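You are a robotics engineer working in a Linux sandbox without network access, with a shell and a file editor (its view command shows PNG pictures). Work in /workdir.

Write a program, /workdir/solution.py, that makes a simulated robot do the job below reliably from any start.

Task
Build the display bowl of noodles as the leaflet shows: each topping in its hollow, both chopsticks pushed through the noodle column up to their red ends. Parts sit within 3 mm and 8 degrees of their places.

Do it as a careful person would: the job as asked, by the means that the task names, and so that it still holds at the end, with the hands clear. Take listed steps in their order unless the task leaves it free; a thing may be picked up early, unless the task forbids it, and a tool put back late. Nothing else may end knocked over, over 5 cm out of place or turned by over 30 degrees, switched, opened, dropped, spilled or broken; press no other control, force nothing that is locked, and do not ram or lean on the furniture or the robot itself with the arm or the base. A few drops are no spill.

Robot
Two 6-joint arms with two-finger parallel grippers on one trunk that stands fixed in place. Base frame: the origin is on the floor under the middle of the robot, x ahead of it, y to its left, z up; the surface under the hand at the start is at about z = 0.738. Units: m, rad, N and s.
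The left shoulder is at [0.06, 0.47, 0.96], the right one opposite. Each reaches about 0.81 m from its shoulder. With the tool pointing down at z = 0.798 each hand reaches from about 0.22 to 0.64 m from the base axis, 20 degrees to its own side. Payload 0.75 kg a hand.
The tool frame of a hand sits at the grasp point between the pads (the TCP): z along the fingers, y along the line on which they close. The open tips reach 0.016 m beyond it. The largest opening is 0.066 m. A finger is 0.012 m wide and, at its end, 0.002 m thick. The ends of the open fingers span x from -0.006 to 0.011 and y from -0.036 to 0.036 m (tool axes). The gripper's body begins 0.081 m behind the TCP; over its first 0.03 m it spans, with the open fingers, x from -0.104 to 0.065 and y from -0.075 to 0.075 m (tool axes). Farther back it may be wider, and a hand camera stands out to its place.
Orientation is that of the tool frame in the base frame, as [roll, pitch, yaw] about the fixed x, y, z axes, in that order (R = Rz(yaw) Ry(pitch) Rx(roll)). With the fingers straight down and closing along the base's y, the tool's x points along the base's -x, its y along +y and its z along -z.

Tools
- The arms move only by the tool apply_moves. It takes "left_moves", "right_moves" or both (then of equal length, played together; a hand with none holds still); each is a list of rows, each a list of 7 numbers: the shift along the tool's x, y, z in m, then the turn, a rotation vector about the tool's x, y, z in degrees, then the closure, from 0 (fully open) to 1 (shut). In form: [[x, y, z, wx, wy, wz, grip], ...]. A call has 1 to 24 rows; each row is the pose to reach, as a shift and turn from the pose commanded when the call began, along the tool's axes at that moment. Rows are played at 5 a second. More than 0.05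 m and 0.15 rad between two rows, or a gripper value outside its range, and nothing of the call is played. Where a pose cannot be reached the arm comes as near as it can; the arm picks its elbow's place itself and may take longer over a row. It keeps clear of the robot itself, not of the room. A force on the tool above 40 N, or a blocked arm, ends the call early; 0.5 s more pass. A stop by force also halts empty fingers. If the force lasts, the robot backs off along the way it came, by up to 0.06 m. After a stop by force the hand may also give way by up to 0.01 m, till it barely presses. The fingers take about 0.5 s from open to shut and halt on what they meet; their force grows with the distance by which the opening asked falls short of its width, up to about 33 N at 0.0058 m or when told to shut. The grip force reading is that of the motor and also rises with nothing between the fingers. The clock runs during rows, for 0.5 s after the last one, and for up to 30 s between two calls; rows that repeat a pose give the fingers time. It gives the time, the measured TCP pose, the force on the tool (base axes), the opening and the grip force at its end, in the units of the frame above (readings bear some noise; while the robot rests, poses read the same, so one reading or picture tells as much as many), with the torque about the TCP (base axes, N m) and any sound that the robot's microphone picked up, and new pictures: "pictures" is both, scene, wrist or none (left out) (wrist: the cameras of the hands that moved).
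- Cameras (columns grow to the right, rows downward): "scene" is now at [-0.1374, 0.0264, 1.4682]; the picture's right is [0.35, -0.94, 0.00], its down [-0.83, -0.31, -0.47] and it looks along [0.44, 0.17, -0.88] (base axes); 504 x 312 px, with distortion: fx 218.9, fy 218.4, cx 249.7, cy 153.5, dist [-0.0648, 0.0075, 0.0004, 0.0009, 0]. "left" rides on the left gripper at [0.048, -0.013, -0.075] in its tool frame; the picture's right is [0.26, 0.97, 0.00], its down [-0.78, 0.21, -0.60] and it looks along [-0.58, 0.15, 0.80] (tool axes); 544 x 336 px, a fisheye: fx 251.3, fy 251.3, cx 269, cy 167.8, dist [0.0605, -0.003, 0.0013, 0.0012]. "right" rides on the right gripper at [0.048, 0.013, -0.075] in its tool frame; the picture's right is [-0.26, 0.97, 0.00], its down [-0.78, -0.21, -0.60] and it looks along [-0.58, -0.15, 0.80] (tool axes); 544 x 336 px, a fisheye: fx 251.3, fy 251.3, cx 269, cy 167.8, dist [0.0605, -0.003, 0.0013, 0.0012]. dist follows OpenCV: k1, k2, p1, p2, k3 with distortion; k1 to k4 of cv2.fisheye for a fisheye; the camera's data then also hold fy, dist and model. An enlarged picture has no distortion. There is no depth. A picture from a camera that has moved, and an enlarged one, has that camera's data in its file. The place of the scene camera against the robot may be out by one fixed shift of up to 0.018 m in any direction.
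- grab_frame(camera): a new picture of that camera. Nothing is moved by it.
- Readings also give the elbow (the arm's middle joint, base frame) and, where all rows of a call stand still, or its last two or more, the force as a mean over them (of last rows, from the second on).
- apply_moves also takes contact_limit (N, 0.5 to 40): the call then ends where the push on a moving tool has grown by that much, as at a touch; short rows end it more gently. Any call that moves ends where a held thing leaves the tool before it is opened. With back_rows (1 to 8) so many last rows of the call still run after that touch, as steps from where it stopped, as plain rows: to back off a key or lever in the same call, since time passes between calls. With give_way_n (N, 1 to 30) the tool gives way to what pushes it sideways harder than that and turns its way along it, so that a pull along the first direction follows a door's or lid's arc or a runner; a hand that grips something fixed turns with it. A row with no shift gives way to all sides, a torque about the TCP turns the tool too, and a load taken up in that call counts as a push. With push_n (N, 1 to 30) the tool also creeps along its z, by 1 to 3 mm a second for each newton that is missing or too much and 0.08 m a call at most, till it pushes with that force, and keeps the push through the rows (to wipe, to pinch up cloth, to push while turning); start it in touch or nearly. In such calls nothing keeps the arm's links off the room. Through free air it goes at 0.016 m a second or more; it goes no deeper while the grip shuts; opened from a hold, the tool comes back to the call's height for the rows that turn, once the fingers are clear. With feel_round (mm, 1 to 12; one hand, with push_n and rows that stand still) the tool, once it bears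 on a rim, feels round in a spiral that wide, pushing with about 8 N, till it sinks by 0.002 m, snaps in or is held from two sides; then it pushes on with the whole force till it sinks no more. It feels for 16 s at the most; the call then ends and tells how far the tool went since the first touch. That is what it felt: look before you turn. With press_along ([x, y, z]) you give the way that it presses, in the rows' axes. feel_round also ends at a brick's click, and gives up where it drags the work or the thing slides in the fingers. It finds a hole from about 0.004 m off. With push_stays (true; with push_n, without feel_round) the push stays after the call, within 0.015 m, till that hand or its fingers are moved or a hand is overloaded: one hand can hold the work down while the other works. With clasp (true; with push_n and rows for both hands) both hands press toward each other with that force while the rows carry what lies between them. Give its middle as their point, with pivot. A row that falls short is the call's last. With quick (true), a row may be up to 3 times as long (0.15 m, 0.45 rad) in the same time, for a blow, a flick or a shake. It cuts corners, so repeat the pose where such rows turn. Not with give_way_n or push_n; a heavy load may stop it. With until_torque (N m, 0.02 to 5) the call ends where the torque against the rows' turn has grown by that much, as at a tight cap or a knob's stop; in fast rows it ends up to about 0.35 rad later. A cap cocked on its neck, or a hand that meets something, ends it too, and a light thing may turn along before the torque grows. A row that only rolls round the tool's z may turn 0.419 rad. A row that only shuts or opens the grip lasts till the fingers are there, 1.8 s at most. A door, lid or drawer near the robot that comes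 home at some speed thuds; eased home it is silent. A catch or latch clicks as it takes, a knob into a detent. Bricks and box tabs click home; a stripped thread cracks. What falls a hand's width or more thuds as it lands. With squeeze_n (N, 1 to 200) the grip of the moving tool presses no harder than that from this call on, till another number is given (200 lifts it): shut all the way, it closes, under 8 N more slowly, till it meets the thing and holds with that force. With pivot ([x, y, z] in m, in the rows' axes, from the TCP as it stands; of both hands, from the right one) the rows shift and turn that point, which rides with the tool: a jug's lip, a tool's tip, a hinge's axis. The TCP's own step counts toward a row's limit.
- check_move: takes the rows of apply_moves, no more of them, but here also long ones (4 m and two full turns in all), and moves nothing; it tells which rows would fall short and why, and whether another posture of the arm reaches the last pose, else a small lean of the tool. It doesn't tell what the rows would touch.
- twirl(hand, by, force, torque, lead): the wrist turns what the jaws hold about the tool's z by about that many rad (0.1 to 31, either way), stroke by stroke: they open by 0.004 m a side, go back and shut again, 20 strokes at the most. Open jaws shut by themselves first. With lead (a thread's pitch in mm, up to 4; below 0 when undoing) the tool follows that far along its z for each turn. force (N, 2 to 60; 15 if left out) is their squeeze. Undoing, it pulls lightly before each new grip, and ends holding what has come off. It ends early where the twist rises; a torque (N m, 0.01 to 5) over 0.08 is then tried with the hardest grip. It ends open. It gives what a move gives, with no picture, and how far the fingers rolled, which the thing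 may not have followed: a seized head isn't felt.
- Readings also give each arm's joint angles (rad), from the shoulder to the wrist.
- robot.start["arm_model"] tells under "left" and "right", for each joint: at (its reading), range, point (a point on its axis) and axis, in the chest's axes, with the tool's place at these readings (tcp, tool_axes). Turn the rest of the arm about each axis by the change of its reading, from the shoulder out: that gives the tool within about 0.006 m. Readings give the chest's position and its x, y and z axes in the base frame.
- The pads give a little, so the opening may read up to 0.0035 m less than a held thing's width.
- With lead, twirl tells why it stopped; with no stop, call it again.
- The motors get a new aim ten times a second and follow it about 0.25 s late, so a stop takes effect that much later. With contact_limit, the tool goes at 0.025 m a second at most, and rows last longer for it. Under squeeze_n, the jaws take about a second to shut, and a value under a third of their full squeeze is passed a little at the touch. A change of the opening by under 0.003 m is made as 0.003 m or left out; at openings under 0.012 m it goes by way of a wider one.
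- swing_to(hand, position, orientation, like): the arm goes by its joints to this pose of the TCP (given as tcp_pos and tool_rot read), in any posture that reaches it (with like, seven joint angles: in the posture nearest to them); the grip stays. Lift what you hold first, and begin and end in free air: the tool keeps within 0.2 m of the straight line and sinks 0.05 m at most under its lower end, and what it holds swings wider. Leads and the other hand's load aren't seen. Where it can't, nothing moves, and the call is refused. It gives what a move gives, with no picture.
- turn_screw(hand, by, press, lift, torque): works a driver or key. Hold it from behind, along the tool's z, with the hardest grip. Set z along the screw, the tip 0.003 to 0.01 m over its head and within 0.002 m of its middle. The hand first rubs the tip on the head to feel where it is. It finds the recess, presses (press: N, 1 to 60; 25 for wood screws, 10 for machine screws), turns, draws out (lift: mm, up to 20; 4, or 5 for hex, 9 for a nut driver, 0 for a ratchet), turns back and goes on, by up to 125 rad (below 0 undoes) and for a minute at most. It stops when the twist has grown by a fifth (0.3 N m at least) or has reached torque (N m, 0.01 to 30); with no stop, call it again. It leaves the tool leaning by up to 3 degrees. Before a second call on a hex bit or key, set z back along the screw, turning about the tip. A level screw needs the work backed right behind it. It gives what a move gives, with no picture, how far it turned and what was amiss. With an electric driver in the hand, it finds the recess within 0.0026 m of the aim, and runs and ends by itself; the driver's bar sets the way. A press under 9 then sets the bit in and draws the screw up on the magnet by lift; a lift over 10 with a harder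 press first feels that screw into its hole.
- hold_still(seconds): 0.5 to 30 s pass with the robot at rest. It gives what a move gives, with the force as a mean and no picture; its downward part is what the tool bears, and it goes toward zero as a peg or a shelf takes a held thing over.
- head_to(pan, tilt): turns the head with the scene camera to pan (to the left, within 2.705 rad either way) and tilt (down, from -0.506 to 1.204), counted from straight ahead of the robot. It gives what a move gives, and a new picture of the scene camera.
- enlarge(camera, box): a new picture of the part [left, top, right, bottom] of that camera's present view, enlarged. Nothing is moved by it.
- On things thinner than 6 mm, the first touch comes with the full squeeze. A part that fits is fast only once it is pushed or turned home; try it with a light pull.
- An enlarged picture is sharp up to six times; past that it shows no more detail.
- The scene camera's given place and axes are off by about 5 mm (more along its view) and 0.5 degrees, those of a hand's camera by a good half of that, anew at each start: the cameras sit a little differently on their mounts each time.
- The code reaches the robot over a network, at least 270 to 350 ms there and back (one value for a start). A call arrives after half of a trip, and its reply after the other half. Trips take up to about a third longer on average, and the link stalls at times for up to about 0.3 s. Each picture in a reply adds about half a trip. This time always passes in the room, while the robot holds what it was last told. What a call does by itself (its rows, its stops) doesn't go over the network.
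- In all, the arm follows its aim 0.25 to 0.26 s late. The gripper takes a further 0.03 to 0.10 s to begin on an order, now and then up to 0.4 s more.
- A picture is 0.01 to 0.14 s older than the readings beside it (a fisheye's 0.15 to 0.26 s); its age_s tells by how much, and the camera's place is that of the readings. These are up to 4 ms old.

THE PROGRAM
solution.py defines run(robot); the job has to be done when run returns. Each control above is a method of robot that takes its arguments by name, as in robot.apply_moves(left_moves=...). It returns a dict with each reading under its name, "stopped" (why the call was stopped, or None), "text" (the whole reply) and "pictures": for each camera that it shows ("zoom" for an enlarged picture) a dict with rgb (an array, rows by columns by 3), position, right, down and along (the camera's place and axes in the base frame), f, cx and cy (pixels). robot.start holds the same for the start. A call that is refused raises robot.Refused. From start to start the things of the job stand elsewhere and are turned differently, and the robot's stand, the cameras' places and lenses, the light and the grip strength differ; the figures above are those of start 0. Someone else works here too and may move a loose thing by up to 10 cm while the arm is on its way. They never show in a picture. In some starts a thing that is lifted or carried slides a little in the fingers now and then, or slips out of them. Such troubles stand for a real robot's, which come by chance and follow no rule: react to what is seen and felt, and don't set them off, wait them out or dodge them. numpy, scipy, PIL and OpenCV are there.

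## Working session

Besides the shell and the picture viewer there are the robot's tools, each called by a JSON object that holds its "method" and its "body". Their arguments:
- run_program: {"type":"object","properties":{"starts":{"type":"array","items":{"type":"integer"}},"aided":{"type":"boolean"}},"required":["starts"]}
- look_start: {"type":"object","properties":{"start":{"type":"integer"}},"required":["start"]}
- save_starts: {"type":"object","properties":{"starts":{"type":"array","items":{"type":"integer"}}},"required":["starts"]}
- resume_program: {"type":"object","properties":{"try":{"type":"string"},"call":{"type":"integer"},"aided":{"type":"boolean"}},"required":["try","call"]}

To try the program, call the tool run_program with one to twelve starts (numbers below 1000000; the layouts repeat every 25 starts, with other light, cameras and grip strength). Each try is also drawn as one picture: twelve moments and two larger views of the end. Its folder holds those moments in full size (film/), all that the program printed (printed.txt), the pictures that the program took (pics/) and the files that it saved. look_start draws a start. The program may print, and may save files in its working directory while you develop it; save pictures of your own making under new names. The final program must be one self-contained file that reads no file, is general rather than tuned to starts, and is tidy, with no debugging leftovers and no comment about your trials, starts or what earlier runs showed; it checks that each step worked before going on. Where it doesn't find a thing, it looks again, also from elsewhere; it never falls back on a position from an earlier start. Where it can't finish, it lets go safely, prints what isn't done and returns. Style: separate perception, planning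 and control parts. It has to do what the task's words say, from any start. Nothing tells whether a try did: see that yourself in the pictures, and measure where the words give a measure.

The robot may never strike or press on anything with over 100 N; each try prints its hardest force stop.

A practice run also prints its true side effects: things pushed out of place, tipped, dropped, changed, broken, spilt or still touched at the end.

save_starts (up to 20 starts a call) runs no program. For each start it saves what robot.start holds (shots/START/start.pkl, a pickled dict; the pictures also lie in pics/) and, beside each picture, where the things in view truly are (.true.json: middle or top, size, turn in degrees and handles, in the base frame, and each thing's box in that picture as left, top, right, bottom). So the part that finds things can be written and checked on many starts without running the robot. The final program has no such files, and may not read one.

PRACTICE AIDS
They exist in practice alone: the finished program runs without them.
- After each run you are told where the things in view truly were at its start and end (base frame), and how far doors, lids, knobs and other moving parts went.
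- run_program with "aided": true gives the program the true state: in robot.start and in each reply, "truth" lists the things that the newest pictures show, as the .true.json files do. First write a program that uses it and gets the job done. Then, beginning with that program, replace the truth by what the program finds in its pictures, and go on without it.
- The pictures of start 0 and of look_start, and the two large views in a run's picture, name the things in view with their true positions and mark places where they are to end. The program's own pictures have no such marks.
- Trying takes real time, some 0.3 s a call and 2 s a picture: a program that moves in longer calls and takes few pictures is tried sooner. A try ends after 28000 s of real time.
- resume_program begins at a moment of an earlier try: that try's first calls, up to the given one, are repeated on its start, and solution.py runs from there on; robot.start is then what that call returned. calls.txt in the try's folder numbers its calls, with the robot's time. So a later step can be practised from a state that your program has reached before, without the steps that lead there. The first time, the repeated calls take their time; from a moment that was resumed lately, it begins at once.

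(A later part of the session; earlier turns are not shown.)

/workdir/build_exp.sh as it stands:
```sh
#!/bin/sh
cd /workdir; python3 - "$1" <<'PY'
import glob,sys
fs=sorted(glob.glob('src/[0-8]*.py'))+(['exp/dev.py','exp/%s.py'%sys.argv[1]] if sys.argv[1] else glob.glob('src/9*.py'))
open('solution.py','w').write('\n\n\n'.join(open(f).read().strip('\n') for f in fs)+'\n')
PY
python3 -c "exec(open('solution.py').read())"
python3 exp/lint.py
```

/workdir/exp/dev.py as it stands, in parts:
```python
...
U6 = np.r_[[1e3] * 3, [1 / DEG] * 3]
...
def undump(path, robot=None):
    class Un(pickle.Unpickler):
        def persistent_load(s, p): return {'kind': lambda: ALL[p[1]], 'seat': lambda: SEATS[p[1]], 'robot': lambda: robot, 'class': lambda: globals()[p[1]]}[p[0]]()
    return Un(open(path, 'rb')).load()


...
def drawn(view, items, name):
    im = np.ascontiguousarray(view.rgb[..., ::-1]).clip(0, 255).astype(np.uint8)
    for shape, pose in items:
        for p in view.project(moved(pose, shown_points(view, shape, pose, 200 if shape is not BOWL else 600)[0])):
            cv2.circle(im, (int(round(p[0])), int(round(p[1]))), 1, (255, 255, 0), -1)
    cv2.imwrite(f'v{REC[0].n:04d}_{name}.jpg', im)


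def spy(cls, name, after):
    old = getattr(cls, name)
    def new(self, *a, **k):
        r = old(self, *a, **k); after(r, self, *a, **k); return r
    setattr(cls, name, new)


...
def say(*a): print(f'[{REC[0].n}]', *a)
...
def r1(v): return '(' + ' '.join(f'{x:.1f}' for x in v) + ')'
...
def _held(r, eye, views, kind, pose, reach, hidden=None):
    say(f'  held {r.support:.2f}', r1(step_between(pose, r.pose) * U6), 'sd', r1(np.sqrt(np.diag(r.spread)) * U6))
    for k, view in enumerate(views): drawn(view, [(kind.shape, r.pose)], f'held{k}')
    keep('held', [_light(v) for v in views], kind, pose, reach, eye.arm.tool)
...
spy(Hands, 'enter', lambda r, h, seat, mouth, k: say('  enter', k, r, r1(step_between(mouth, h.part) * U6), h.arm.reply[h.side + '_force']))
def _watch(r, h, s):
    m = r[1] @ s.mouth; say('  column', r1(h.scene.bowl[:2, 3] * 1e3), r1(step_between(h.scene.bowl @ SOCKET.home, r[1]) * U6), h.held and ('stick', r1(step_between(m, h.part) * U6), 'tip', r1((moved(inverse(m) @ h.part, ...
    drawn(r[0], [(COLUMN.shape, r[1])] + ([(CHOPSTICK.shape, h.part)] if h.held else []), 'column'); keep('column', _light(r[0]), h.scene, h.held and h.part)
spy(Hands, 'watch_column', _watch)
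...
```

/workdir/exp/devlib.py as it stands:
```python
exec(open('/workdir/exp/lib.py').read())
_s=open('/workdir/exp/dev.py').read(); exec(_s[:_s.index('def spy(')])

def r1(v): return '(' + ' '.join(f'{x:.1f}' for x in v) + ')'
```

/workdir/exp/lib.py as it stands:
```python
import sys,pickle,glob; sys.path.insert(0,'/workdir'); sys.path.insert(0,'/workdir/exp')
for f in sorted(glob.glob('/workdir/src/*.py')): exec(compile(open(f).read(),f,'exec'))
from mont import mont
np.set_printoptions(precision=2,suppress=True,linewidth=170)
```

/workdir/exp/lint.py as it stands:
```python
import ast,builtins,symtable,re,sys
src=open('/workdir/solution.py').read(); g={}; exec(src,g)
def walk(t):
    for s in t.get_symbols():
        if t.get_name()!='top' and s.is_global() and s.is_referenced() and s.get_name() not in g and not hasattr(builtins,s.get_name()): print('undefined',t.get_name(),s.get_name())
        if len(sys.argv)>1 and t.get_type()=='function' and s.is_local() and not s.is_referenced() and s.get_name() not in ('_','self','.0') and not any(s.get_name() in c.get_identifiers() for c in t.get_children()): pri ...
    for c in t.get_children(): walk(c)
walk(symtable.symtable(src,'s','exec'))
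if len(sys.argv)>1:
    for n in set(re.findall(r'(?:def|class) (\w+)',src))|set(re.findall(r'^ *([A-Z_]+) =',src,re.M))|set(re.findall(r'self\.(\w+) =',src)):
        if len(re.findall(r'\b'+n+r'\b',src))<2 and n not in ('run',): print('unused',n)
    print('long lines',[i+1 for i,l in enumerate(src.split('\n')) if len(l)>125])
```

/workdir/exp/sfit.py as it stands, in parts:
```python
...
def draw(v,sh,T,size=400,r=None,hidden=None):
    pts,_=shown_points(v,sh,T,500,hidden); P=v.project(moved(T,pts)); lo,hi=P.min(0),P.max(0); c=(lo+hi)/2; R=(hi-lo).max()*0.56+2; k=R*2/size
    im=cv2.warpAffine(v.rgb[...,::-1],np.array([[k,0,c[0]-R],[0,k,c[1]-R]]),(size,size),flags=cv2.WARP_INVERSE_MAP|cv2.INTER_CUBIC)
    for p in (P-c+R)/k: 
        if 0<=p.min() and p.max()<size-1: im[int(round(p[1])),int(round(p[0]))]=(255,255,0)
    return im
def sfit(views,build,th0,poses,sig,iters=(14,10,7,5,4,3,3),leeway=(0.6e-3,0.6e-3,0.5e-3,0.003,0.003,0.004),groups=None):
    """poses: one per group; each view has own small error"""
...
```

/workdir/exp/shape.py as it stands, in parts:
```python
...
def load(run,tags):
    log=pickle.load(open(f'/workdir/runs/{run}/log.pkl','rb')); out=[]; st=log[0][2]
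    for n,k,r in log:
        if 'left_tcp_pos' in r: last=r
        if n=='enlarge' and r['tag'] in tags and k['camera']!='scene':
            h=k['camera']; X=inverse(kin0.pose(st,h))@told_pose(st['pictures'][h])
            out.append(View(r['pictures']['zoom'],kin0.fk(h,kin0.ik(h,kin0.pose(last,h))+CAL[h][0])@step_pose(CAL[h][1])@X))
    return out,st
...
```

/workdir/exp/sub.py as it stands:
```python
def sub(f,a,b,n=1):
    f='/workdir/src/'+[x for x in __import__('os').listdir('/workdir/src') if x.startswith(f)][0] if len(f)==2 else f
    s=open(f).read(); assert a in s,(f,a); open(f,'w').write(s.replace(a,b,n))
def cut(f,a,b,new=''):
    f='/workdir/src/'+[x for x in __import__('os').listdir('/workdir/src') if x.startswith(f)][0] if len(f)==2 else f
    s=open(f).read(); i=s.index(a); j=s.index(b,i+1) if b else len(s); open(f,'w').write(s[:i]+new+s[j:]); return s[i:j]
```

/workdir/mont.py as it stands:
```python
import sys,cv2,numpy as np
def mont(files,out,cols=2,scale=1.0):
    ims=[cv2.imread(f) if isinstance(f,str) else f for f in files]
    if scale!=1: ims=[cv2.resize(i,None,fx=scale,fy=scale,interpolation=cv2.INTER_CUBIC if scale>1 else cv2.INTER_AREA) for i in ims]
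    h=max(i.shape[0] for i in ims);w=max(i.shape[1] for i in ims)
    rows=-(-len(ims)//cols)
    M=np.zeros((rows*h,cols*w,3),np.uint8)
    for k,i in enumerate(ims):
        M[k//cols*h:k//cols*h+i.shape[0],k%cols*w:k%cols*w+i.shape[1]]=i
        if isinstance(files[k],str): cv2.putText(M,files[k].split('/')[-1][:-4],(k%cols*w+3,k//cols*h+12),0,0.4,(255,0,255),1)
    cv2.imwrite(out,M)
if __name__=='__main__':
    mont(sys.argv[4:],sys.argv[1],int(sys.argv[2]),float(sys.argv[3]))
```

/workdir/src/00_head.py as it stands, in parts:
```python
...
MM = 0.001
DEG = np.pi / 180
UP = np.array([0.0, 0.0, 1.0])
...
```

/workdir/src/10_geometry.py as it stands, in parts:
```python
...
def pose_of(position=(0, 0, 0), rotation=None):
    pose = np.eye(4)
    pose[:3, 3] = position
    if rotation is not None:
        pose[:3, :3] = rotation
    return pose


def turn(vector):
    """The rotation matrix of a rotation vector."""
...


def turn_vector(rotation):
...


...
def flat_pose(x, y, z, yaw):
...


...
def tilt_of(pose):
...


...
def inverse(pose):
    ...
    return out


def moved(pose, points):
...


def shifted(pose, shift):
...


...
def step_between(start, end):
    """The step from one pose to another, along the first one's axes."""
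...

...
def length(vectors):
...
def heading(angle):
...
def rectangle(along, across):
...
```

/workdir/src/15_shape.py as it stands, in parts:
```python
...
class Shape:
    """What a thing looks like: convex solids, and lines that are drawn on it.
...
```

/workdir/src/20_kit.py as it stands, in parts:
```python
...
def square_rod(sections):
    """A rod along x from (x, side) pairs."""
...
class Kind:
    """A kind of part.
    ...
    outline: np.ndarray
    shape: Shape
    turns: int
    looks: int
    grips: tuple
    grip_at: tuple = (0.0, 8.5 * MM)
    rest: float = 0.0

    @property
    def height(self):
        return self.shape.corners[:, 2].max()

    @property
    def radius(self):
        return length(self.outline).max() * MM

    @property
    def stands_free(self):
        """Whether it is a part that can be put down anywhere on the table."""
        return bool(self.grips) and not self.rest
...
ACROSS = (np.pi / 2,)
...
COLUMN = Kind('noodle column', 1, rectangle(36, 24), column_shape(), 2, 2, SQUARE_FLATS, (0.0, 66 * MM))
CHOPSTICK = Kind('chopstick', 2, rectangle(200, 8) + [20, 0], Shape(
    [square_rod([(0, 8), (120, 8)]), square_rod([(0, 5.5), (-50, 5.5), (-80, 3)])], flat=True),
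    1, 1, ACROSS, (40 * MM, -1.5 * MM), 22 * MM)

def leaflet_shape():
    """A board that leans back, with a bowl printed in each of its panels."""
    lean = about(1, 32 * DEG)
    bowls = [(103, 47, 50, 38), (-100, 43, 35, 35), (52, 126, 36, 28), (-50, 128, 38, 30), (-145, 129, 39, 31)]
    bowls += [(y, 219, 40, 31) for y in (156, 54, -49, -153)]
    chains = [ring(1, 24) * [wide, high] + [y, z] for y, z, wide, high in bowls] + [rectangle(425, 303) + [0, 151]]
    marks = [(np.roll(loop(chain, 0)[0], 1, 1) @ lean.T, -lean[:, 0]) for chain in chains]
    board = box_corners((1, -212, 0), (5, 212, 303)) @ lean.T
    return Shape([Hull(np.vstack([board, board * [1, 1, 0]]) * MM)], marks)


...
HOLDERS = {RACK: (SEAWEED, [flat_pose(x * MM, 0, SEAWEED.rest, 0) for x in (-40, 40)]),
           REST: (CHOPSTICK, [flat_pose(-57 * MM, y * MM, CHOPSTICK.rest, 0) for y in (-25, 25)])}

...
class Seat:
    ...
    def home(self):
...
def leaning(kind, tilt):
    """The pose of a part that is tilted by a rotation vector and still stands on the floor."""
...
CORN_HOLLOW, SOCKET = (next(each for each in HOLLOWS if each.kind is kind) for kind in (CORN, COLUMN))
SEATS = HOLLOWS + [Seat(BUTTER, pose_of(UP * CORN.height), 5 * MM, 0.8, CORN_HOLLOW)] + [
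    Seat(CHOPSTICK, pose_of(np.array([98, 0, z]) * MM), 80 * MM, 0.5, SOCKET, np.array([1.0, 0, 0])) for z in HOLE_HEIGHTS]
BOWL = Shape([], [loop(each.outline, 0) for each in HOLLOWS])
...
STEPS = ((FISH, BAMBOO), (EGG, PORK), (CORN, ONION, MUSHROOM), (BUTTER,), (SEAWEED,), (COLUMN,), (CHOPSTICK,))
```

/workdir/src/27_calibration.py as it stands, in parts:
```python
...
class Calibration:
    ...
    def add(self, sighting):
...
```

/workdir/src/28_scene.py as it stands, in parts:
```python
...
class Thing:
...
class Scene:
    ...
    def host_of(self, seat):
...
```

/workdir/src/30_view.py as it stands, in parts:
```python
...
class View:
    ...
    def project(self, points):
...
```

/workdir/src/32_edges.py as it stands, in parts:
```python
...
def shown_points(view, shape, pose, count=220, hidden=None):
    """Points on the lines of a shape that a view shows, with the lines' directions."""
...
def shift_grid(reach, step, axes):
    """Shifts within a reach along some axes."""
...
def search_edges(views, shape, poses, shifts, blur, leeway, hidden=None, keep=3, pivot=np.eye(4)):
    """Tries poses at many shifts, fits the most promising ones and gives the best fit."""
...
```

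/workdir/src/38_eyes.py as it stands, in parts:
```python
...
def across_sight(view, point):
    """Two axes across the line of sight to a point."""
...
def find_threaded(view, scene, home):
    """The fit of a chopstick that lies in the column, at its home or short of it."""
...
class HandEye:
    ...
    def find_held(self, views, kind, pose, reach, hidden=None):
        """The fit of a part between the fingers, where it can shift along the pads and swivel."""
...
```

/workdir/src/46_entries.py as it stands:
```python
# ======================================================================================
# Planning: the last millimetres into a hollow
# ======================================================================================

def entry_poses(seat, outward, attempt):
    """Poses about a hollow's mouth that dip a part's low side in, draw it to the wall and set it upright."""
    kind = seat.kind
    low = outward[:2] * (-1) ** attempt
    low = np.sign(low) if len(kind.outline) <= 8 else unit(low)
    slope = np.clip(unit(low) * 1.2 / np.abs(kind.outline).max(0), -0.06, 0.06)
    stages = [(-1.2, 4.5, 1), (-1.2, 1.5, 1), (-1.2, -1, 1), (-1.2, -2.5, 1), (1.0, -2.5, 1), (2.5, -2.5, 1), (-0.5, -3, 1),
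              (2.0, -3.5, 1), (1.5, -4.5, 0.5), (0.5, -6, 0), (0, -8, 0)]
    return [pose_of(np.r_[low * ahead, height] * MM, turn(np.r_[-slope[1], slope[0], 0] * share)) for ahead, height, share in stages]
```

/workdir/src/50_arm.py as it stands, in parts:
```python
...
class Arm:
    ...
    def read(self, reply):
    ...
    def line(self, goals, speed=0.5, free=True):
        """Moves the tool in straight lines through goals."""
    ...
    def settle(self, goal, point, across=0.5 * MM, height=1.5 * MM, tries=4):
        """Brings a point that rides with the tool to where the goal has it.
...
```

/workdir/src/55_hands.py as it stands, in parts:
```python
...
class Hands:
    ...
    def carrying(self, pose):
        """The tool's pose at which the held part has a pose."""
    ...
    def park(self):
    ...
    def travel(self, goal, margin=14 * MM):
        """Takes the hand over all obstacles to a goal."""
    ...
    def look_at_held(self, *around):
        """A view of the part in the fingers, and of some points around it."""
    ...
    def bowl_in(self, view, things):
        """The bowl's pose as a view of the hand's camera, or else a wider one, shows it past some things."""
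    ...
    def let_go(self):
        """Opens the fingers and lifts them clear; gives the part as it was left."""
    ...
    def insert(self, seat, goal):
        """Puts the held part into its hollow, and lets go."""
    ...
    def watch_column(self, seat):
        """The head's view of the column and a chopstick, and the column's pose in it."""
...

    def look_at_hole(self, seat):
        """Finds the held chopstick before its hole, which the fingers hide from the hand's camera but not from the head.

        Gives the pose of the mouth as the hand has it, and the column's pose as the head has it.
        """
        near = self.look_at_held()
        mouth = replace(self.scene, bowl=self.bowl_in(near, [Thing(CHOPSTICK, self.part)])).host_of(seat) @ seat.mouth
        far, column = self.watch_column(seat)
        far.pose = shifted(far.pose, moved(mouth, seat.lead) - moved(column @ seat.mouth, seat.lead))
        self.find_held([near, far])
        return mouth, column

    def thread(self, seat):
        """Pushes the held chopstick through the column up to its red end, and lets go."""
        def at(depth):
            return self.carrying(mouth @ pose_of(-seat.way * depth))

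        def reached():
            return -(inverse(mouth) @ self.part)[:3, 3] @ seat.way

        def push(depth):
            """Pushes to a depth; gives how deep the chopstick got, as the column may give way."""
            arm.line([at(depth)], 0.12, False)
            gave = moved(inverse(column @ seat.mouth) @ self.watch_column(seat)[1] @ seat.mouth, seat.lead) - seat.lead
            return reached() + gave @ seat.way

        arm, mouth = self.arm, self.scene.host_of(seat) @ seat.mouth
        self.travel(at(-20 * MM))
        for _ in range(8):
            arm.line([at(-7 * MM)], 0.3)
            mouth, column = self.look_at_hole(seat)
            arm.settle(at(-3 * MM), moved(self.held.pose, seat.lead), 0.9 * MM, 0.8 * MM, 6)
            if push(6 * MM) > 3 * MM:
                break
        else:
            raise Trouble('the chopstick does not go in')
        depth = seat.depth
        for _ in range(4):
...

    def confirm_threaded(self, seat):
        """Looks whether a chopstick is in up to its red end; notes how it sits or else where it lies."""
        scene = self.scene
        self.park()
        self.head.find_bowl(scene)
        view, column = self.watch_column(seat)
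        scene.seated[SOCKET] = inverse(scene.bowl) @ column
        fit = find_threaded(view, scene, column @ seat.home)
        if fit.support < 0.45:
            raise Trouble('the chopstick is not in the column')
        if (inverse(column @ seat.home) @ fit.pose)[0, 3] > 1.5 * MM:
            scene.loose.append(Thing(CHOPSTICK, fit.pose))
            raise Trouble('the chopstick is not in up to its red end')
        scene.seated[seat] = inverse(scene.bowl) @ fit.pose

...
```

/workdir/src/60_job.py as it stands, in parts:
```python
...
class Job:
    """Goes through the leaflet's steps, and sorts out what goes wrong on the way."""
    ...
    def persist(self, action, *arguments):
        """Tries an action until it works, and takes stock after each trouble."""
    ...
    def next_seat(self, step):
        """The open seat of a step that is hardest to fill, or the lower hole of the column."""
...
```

```bash
cd /workdir && cat runs/020_start17/trace.txt | cut -c1-200 | head -50; python3 mont.py /tmp/m.png 3 1.3 runs/020_start17/v*column.jpg
```

```text
[429] MOVE chopstick right (563.4 -213.0) [16] t=0
[432]   standing chopstick 0.86 (-5.1 -0.4 -3.4 0.4 -0.2 -0.0)
[437]   picked chopstick w 6.8 cost 4.1 pitch -30 16
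[440]   bowl (129, '(-1.5 -0.3 -0.2 0.1 0.1 0.7)')
[441]   column (347.1 26.4) (-0.0 0.9 0.2 0.0 -0.1 0.3) ('stick', '(10.1 -1.9 -1.4 0.2 0.1 -1.5)', 'tip', '(10.1 0.3 -1.2)') [-8.8, -6.3, 1.1]
[441]   held 0.71 (4.3 0.7 -0.3 -0.4 -0.8 -0.7) sd (0.3 0.1 0.2 0.5 0.3 0.3)
[441] offset [-1.78  0.14 -1.03]
[446] depth 6 miss (1.5 0.7 1.9 0.0 0.2 0.1)
[447]   column (347.2 26.4) (-0.4 0.5 0.1 -0.2 0.1 0.2) ('stick', '(-5.0 -1.3 1.2 0.2 0.1 -0.2)', 'tip', '(-5.0 -1.1 1.4)') [-7.8, -7.6, 2.1]
[448] depth 18 miss (8.4 4.0 -1.2 0.4 -0.3 -0.0)
[449]   column (347.5 26.5) (1.0 -0.3 1.6 -0.7 -4.5 0.2) ('stick', '(-6.2 1.7 -7.9 1.1 2.8 -0.3)', 'tip', '(-6.1 2.1 -4.0)') [-9.9, -12.4, 0.0]
[450] depth 30 miss (10.5 6.7 -3.1 -0.3 -0.4 -1.3)
[451]   column (347.9 37.0) (1.1 -0.4 1.9 -1.5 -4.9 0.3) ('stick', '(-7.2 -5.9 -8.7 0.9 1.8 -6.2)', 'tip', '(-6.7 2.6 -6.2)') [-8.9, -14.9, -1.0]
[452] depth 40 miss (8.5 9.0 0.6 -0.1 0.1 -1.8)
Trouble: the bowl is not where it was
Traceback (most recent call last):
  File "solution.py", line 2709, in experiment
    job.persist(job.fill, job.next_seat(step))
    ~~~~~~~~~~~^^^^^^^^^^^^^^^^^^^^^^^^^^^^^^^
  File "solution.py", line 2476, in persist
    self.take_stock()
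    ~~~~~~~~~~~~~~~^^
  File "solution.py", line 2705, in stop
    def stop(job): raise SystemError('stop at first trouble')
                   ^^^^^^^^^^^^^^^^^^^^^^^^^^^^^^^^^^^^^^^^^^
SystemError: stop at first trouble
```

View /tmp/m.png

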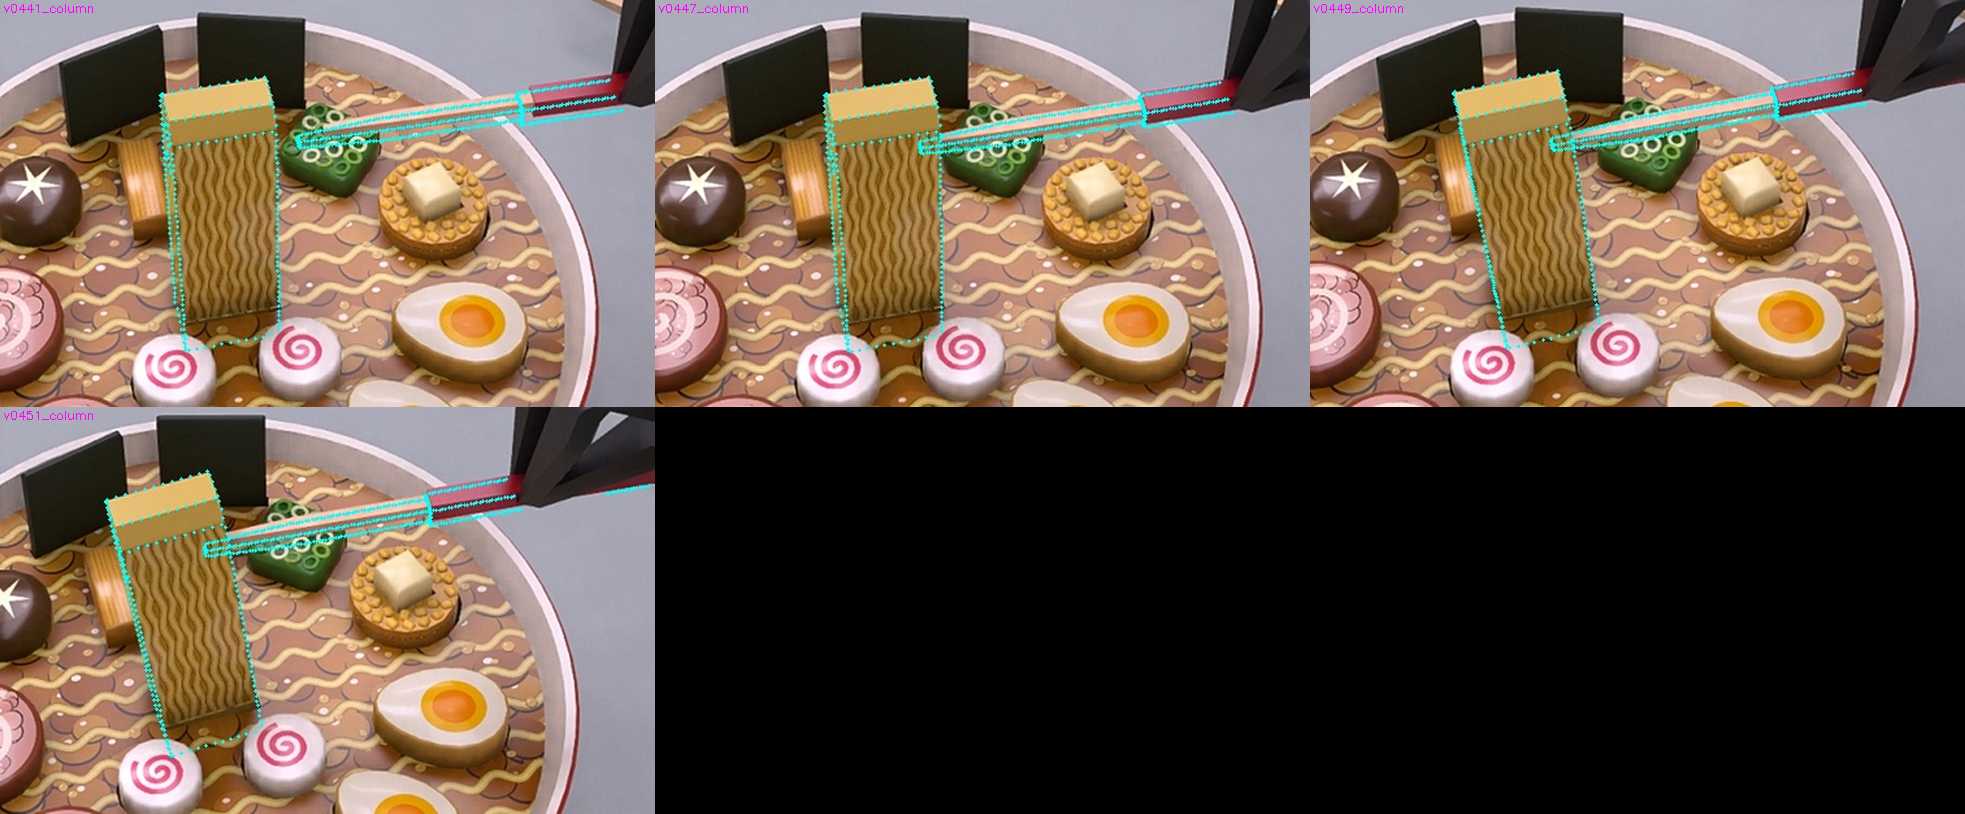

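```bash
cd /workdir && python3 - <<'E'
import pickle,glob,json
seen=set()
for f in sorted(glob.glob('runs/*/log.pkl')):
    try: L=pickle.load(open(f,'rb'))
    except Exception as e: continue
    def walk(o):
        if isinstance(o,dict):
            if 'name' in o and 'size' in o:
                if 'stick' in o['name'] or 'column' in o['name']: seen.add((f.split('/')[1][4:],o['name'],tuple(o['size'])))
            else:
                for v in o.values(): walk(v)
        elif isinstance(o,(list,tuple)):
            for v in o: walk(v)
    walk(L)
for s in sorted(seen): print(s)
E
cat > exp/t_c2.py <<'E'
exec(open('/workdir/exp/devlib.py').read())
ims=[]
def show(view,pose,k=4):
    im = cv2.resize(np.ascontiguousarray(view.rgb[..., ::-1]),None,fx=k,fy=k,interpolation=cv2.INTER_CUBIC)
    for x in range(-80,1,5):
        for s in (1,-1):
            p=view.project(moved(pose,np.array([x,6*s,0])*MM)); cv2.circle(im, tuple(np.round(p*k+(k-1)/2).astype(int).tolist()), 2 if x%10==0 else 1, (255,255,0), -1)
    for p in view.project(moved(pose, shown_points(view, CHOPSTICK.shape, pose, 150)[0])): cv2.circle(im, tuple(np.round(p*k+(k-1)/2).astype(int).tolist()), 1, (0,255,0), -1)
    c=(view.project(moved(pose,[-.035,0,0]))*k).astype(int)
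    return im[max(c[1]-150,0):,max(c[0]-550,0):][:300,:1100]
for f in ('019_start17/d0439','020_start17/d0441'):
    views,kind,pose,reach,tool=undump(f'/workdir/runs/{f}_held.pkl')
    fit=search_edges(views[1:],kind.shape,[pose],shift_grid(6*MM,.5*MM,across_sight(views[1],pose[:3,3])),.6*MM,np.r_[[3*MM]*3,[1*DEG]*3])
    ims.append(show(views[1],fit.pose))
view,scene,part=undump('/workdir/runs/019_start17/d0457_column.pkl')
fit=find_threaded(view,scene,scene.bowl@SOCKET.home@SEATS[16].home); ims.append(show(view,fit.pose))
cv2.imwrite('/tmp/m.png',np.vstack(ims))
E
python3 exp/t_c2.py; python3 mont.py /tmp/m2.png 2 1.5 runs/020_start17/v0432_stand.jpg runs/020_start17/v0441_held0.jpg
```

```text
('start17', 'plastic noodle column', (0.036, 0.024, 0.131))
('start17', 'red chopstick', (0.2, 0.008, 0.008))
('start7', 'plastic noodle column', (0.036, 0.024, 0.131))
```

View /tmp/m.png

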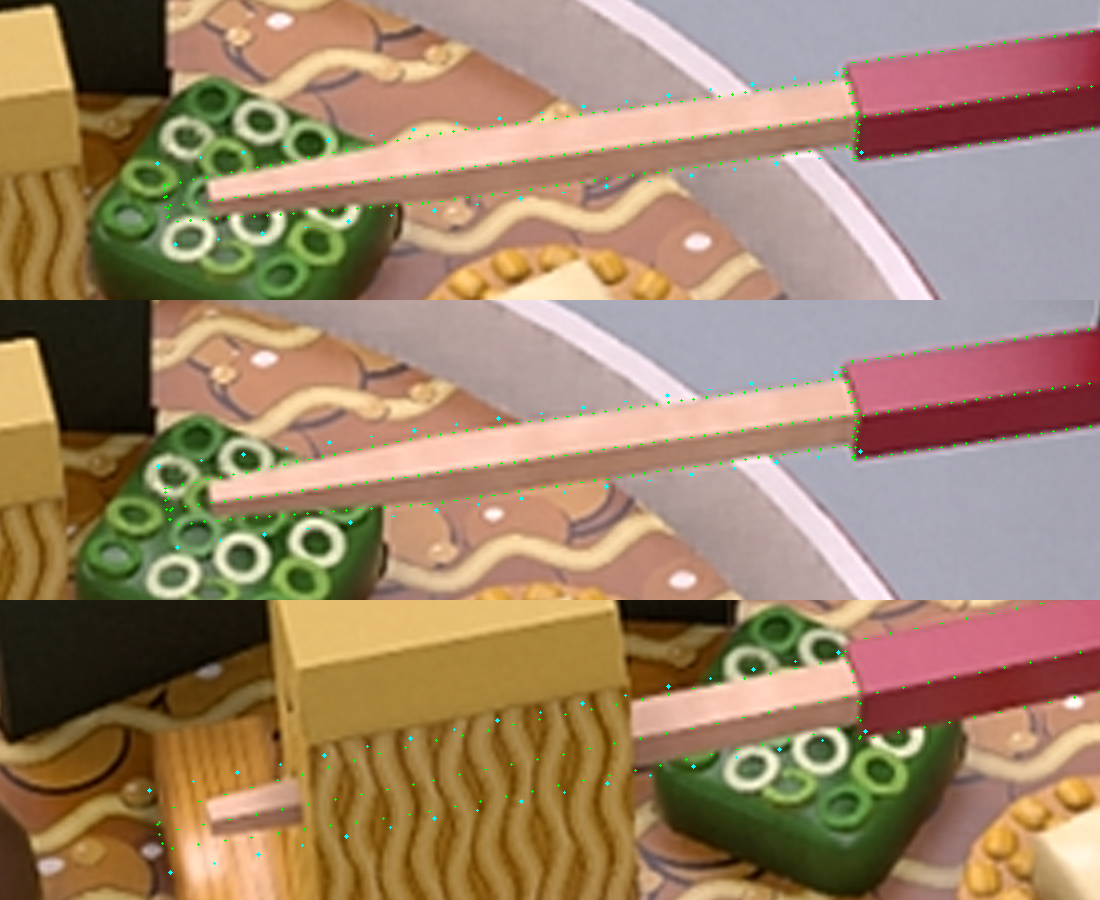

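View /tmp/m2.png

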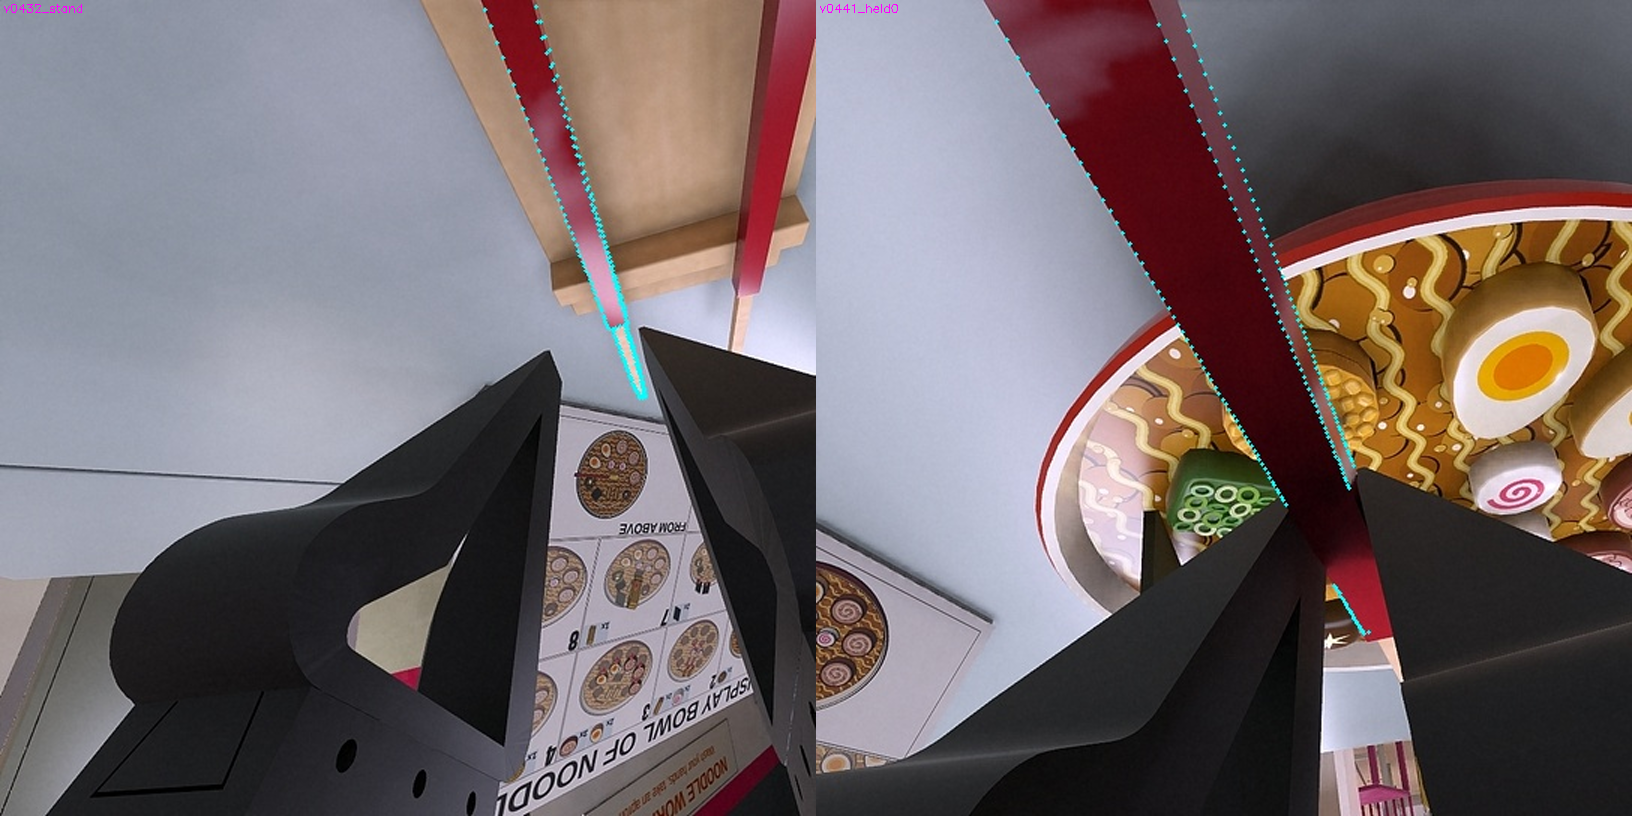

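```bash
cd /workdir && cat exp/sfit.py | head -60; cat exp/shape.py | head -40
```

```text
"""dev: fit shape parameters over many views"""
exec(open('/workdir/exp/lib.py').read())
import shape as S
def reView(v,bl=()): return View(dict(rgb=v.rgb,f=v.focal[0],fy=v.focal[1],cx=v.centre[0],cy=v.centre[1],model=v.lens,dist=v.dist),v.pose,bl)
def draw(v,sh,T,size=400,r=None,hidden=None):
    pts,_=shown_points(v,sh,T,500,hidden); P=v.project(moved(T,pts)); lo,hi=P.min(0),P.max(0); c=(lo+hi)/2; R=(hi-lo).max()*0.56+2; k=R*2/size
    im=cv2.warpAffine(v.rgb[...,::-1],np.array([[k,0,c[0]-R],[0,k,c[1]-R]]),(size,size),flags=cv2.WARP_INVERSE_MAP|cv2.INTER_CUBIC)
    for p in (P-c+R)/k: 
        if 0<=p.min() and p.max()<size-1: im[int(round(p[1])),int(round(p[0]))]=(255,255,0)
    return im
def sfit(views,build,th0,poses,sig,iters=(14,10,7,5,4,3,3),leeway=(0.6e-3,0.6e-3,0.5e-3,0.003,0.003,0.004),groups=None):
    """poses: one per group; each view has own small error"""
    names=list(th0); th=np.array([th0[k] for k in names],float); t0=th.copy(); n=len(th); groups=groups or [0]*len(views); G=max(groups)+1
    sig=np.array([sig.get(k,1.0) for k in names]); z=np.r_[th,np.zeros(4*G+6*len(views))]
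    def T(z,j):
        g=z[n+4*groups[j]:][:4]; return poses[groups[j]]@flat_pose(*g[:3]*MM,g[3]*DEG)@step_pose(z[n+4*G+6*j:][:6]*leeway)
    for w in iters:
        sh=build(**dict(zip(names,z[:n]))); obs=[]
        for j,v in enumerate(views):
            p,a=shown_points(v,sh,T(z,j),300); px,ac=across_lines(v,T(z,j),p,a); o,s=edge_peaks(v,px,ac,w)
            l=s*np.exp(-0.5*(o/(0.6*w))**2); b=l.argmax(1); i=np.arange(len(b)); ok=l[i,b]>0.2
            obs.append(((px+ac*o[i,b][:,None])[ok],ac[ok],np.sqrt(s[i,b][ok])))
        def f(z):
            sh=build(**dict(zip(names,z[:n]))); out=[]
            for j,v in enumerate(views):
                Tj=T(z,j); L=v.project(moved(Tj,sh.lines(moved(inverse(Tj),v.eye)))); e,ac,s=obs[j]; d=L[:,1]-L[:,0]; u=unit(d); nn=np.c_[-u[:,1],u[:,0]]
                r=e[:,None]-L[:,0]; t=np.clip((r*d).sum(-1)/np.maximum((d*d).sum(-1),1e-9),0,1); dist=length(r-t[...,None]*d)+8*(1-abs(ac@nn.T)); k=dist.argmin(1)
                out.append((r[np.arange(len(k)),k]*nn[k]).sum(1)*np.sign((nn[k]*ac).sum(1))*s)
            out=np.concatenate(out); c=max(0.6,w/4); out=np.sign(out)*c*np.sqrt(np.log1p((out/c)**2))
            return np.r_[out*0.5,(z[:n]-t0)/sig,z[n:n+4*G]*np.tile([0.2,0.2,0.5,0.2],G),z[n+4*G:]]
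        def jac(z):
            f0=f(z); return np.array([(f(z+d)-f0)/0.01 for d in np.eye(len(z))*0.01]).T
        s=least_squares(f,z,jac,max_nfev=4); z=s.x
    sd=np.sqrt(np.diag(np.linalg.inv(s.jac.T@s.jac)))
    print('  '.join(f'{k}={z[i]:.2f}({sd[i]:.2f})' for i,k in enumerate(names)),'| pose',z[n:n+4*G],'med',np.median(abs(s.fun))*2)
    return build(**dict(zip(names,z[:n]))),[T(z,j) for j in range(len(views))]
def ortho(v,T,z,half,res=0.1):
    g=np.arange(-half,half,res); X,Y=np.meshgrid(g,-g); return v.colours(v.project(moved(T,np.stack([X,Y,0*X+z],-1)*MM))).clip(0,255).astype(np.uint8)[...,::-1]
"""dev tool: identify shape parameters from zooms"""
import sys,pickle; sys.path.insert(0,'/workdir'); sys.path.insert(0,'/workdir/exp')
for f in ('00_head','10_geometry','30_view'): exec(open(f'/workdir/src/{f}.py').read())
import kin0
from mont import mont
np.set_printoptions(precision=2,suppress=True,linewidth=170)
CAL={'left':(np.radians([0.26,-0.01,-0.12,-0.68,0.55,-1.72]),np.r_[2.59e-3,0.56e-3,-1.63e-3,np.radians([-0.09,-0.32,1.72])]),'right':(np.radians([-0.59,0.15,-1.04,4.42,-0.44,-0.2]),np.r_[2.43e-3,2.17e-3,0.65e-3,np.radians([-0.2,0.04,-0.2])])}
def load(run,tags):
    log=pickle.load(open(f'/workdir/runs/{run}/log.pkl','rb')); out=[]; st=log[0][2]
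    for n,k,r in log:
        if 'left_tcp_pos' in r: last=r
        if n=='enlarge' and r['tag'] in tags and k['camera']!='scene':
            h=k['camera']; X=inverse(kin0.pose(st,h))@told_pose(st['pictures'][h])
            out.append(View(r['pictures']['zoom'],kin0.fk(h,kin0.ik(h,kin0.pose(last,h))+CAL[h][0])@step_pose(CAL[h][1])@X))
    return out,st
def draw(v,segs,T,box=None,sc=1):
    im=cv2.resize(v.rgb[...,::-1],None,fx=sc,fy=sc,interpolation=cv2.INTER_CUBIC).copy()
    for a,b in segs:
        p=(v.project(moved(T,np.array([a,b])))+0.5)*sc-0.5; cv2.line(im,tuple((p[0]*16).astype(int)),tuple((p[1]*16).astype(int)),(255,255,0),1,cv2.LINE_AA,4)
    return im
```

```bash
cd /workdir && cat > exp/t_c3.py <<'E'
import sys; sys.path.insert(0,'/workdir/exp')
exec(open('/workdir/exp/sfit.py').read())
exec(open('/workdir/exp/devlib.py').read())
views,poses=[],[]
for f in ('019_start17/d0439','020_start17/d0441'):
    vs,kind,pose,reach,tool=undump(f'/workdir/runs/{f}_held.pkl')
    fit=search_edges(vs[1:],kind.shape,[pose],shift_grid(6*MM,.5*MM,across_sight(vs[1],pose[:3,3])),.6*MM,np.r_[[3*MM]*3,[1*DEG]*3])
    views.append(vs[1]); poses.append(fit.pose)
def build(red,wood,straight,long,tip): return Shape([square_rod([(0, red), (200-long, red)]), square_rod([(0, wood), (-straight, wood), (-long, tip)])], flat=True)
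sh,T=sfit(views,build,dict(red=8,wood=5.5,straight=50,long=75,tip=2.5),poses,dict(straight=5,long=3),iters=(4,3,3,2,2),groups=[0,1])
cv2.imwrite('/tmp/m.png',np.hstack([draw(v,sh,t,900)[300:600] for v,t in zip(views,T)]))
E
python3 exp/t_c3.py; python3 - <<'E'
import pickle,glob
for f in sorted(glob.glob('/workdir/runs/*/log.pkl')):
    try: L=pickle.load(open(f,'rb'))
    except: continue
    s=set()
    for e in L:
        r=e[-1]
        if isinstance(r,dict):
            for t in r.get('truth') or []:
                if 'stick' in t['name']: s.add(str({a:b for a,b in t.items() if a!='box'}))
    if s: print(f,*list(s)[:4],sep='\n  ')
E
```

```text
red=8.03(0.12)  wood=5.31(0.10)  straight=49.05(3.04)  long=75.24(0.23)  tip=3.06(0.28) | pose [ 0.12 -0.08  0.11  0.    0.11  0.19 -0.23 -0.05] med 0.04492026726060967
/workdir/runs/018_start17/log.pkl
  {'name': 'red chopstick', 'centre': [0.514, -0.222, 0.761], 'size': [0.2, 0.008, 0.008], 'yaw': -120.0, 'tilt': 0, 'foot_top_z': [0.757, 0.765]}
  {'name': 'red chopstick', 'centre': [0.513, -0.222, 0.761], 'size': [0.2, 0.008, 0.008], 'yaw': -120.0, 'tilt': 0, 'foot_top_z': [0.757, 0.765]}
```

```bash
cd /workdir && cat > /tmp/e.py <<'E'
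exec(open('/workdir/exp/sub.py').read())
cut('20', "CHOPSTICK = Kind(", "\n\ndef leaflet_shape", '''CHOPSTICK = Kind('chopstick', 2, rectangle(200, 8) + [25, 0], Shape(
    [square_rod([(0, 8), (125, 8)]), square_rod([(0, 5.4), (-50, 5.4), (-75, 3)])], flat=True),
    1, 1, ACROSS, (42 * MM, -1.5 * MM), 22 * MM)
''')
sub('20', 'flat_pose(-57 * MM', 'flat_pose(-62 * MM')
sub('20', 'np.array([98, 0, z]) * MM), 80 * MM', 'np.array([93, 0, z]) * MM), 75 * MM')
cut('55', '    def look_at_hole(', '    def confirm_threaded', '''    def look_at_hole(self, seat):
        """Finds the held chopstick and its hole, which the fingers hide from the hand's camera but not from the head.

        Gives the column's home and its pose, both as the hand has them.
        """
        near = self.look_at_held()
        bowl = self.bowl_in(near, [Thing(CHOPSTICK, self.part)])
        far, column = self.watch_column(seat)
        change = bowl @ inverse(self.scene.bowl)
        far.pose = change @ far.pose
        self.find_held([near, far])
        return bowl @ SOCKET.home, change @ column

    def thread(self, seat):
        """Pushes the held chopstick through the column up to its red end, step by step, and lets go."""
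        arm, column = self.arm, self.scene.host_of(seat)
        if not is_threaded(seat, column, self.part):
            self.travel(self.carrying(column @ seat.at(-25 * MM)))
            arm.line([self.carrying(column @ seat.at(-8 * MM))], 0.3)
        deepest, stalls = -np.inf, 0
        while stalls < 9:
            home, column = self.look_at_hole(seat)
            depth = seat.depth_of(inverse(column) @ self.part)
            if depth > seat.depth - 0.8 * MM:
                break
            deepest, stalls = max(depth, deepest), (stalls + 1) * (depth < deepest + 2 * MM)
            if depth < 2.5 * MM:
                before, inside = (self.carrying(home @ pose) for pose in probing_poses(seat, inverse(home) @ column, stalls))
                arm.line([before], 0.3)
                arm.settle(before, moved(self.held.pose, seat.lead), 0.9 * MM, 0.8 * MM, 6)
                arm.line([inside], 0.12, False)
            else:
                arm.line([self.carrying(home @ pose) for pose in threading_poses(seat, depth, stalls)], 0.12, False)
        self.let_go()
        self.confirm_threaded(seat)

''')
sub('20', '''    @property
    def home(self):
        return self.mouth @ pose_of(-self.depth * self.way)
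''', '''    def at(self, depth):
        return self.mouth @ pose_of(-depth * self.way)

    def depth_of(self, pose):
        return -(inverse(self.mouth) @ pose)[:3, 3] @ self.way

    @property
    def home(self):
        return self.at(self.depth)
''')
open('/workdir/src/46_entries.py','a').write('''

def is_threaded(seat, column, stick):
    """Whether a chopstick lies in a hole of the column."""
    pose = inverse(column @ seat.mouth) @ stick
    return pose[0, 3] < 0 and pose[0, 0] > 0.98 and length(pose[1:3, 3]) < 6 * MM


def probing_poses(seat, column, attempt):
    """A chopstick's poses just before and just inside its hole, about the column's home."""
    aside = (0, 1, -1)[attempt % 3] * np.array([0, -0.9, 1.2]) * MM
    if tilt_of(column) < 0.7 * DEG:
        hole = moved(seat.mouth, seat.lead)
        aside += moved(column, hole) - hole
    return [shifted(seat.at(depth * MM), aside) for depth in (-2.5, 6)]


def threading_poses(seat, depth, stalls):
    """A chopstick's poses for its next step, about the column's home.

    The least push leans the column against its socket, and the chopstick binds unless it
    follows the leaning hole. Where it has stalled, it is worked round on its way.
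    """
    goal = min(depth + (5 if stalls else 12) * MM, seat.depth + 3 * MM)
    hole, poses = pose_of(UP * seat.mouth[2, 3]), []
    for share in np.arange(1, 13) / 12 if stalls else [1]:
        now = depth + (goal - depth) * share
        lean = COLUMN_LEAN * np.clip(now / (35 * MM), 0, 1)
        wiggle = 1.5 * DEG * np.sin(np.pi * share) * np.roll(heading(4 * np.pi * share), 1)
        poses.append(leaning(COLUMN, [0, -lean, 0]) @ hole @ pose_of(rotation=turn(wiggle)) @ inverse(hole) @ seat.at(now))
    return poses
''')
sub('46', 'def entry_poses', 'COLUMN_LEAN = 4 * DEG\n\n\ndef entry_poses')
sub('46', 'the last millimetres into a hollow', 'the last millimetres into a hollow or a hole')
cut('/workdir/exp/dev.py', "def _watch(", "    drawn(r[0]", '''def _hole(r, h, s):
    home, column = r; m = inverse(column @ s.mouth) @ h.part; d = s.depth_of(inverse(column) @ h.part); p = np.array([-s.depth + max(d - .018, 0), 0, 0])
    say(f'  HOLE depth {d * 1e3:.1f} off', r1(moved(m, p)[1:] * 1e3), 'angles', r1(turn_vector(m) / DEG), 'lag', r1(step_between(h.arm.model.tool(h.arm.wish) @ h.held.pose, h.part) * U6))
spy(Hands, 'look_at_hole', _hole)
def _watch(r, h, s):
    say('  column', r1(h.scene.bowl[:2, 3] * 1e3), r1(step_between(h.scene.bowl @ SOCKET.home, r[1]) * U6), h.arm.reply[h.side + '_force'])
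''')
E
python3 /tmp/e.py
cat > exp/x6.py <<'E'
def experiment(robot):
    n, job, more = undump('/workdir/runs/019_start17/snap429.pkl', robot); robot.n = n
    for t in job.scene.loose:
        if t.kind is CHOPSTICK: t.pose = t.pose @ pose_of([-.005, 0, 0])
    def stop(job): raise SystemError('stop at first trouble')
    Job.take_stock = stop
    for step in STEPS:
        while any(seat.kind in step and seat not in job.scene.seated for seat in SEATS):
            job.persist(job.fill, job.next_seat(step))
    job.hands.park()
E
./build_exp.sh x6
```

```text
(no output)
```

{"method": "resume_program", "body": {"try": "019_start17", "call": 429}}

```text
start 17: the program ran to its end; ended at 983 s after 47 calls; force stops 0; side effects: model stick is still touched; picture: runs/021_start17/film.png
truly, at the start (base frame, m): red display bowl middle [0.442, 0.088, 0.782], turned -90.0 degrees; plastic pork slice middle [0.325, 0.387, 0.747], turned 66.0 degrees; plastic pork slice middle [0.483, 0.469, 0.747], turned 115.0 degrees; plastic pork slice middle [0.263, 0.477, 0.747], turned -5.0 degrees; plastic egg half middle [0.411, 0.349, 0.748], turned -14.0 degrees; plastic egg half middle [0.667, 0.33, 0.748], turned 52.0 degrees; plastic fish cake middle [0.402, 0.412, 0.747], turned 129.0 degrees; plastic fish cake middle [0.33, 0.526, 0.747], turned 133.0 degrees; plastic mushroom middle [0.57, 0.512, 0.75], turned 150.0 degrees; plastic sweetcorn heap middle [0.369, -0.292, 0.747], turned -7.0 degrees; plastic butter cube middle [0.578, -0.081, 0.747], turned 113.0 degrees; plastic spring onion heap middle [0.356, -0.119, 0.747], turned 179.0 degrees; plastic bamboo shoot middle [0.449, -0.094, 0.748], turned 129.0 degrees; plastic bamboo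 shoot middle [0.252, 0.076, 0.748], turned -32.0 degrees; plastic seaweed sheet middle [0.529, 0.309, 0.777], turned -86.0 degrees; plastic seaweed sheet middle [0.523, 0.388, 0.777], turned -86.0 degrees
truly, at the end (base frame, m): red display bowl middle [0.352, 0.013, 0.782], turned -78.0 degrees; plastic pork slice middle [0.266, 0.004, 0.813], turned 45.0 degrees; plastic pork slice middle [0.34, 0.099, 0.813], turned 3.0 degrees; plastic pork slice middle [0.284, 0.066, 0.813], turned -65.0 degrees; plastic egg half middle [0.34, -0.072, 0.814], turned 81.0 degrees; plastic egg half middle [0.294, -0.05, 0.814], turned 47.0 degrees; plastic fish cake middle [0.328, -0.013, 0.813], turned 86.0 degrees; plastic fish cake middle [0.32, 0.032, 0.813], turned 131.0 degrees; plastic mushroom middle [0.398, 0.089, 0.816], turned 85.0 degrees; plastic sweetcorn heap middle [0.396, -0.064, 0.813], turned 119.0 degrees; plastic butter cube middle [0.396, -0.063, 0.824], turned 119.0 degrees; plastic spring onion heap middle [0.424, -0.024, 0.813], turned -29.0 degrees; plastic bamboo shoot middle [0.405, 0.047, 0.814], turned 12.0 degrees; plastic bamboo shoot middle [0.411, 0.017, 0.814], turned 13.0 degrees; plastic seaweed sheet middle [0.453, 0.007, 0.825], turned 86.0 degrees; plastic seaweed sheet middle [0.44, 0.06, 0.825], turned 118.0 degrees
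Trouble: the chopstick does not show in the fingers; Traceback (most recent call last):;  calls 476 t 981.4 real 333
```

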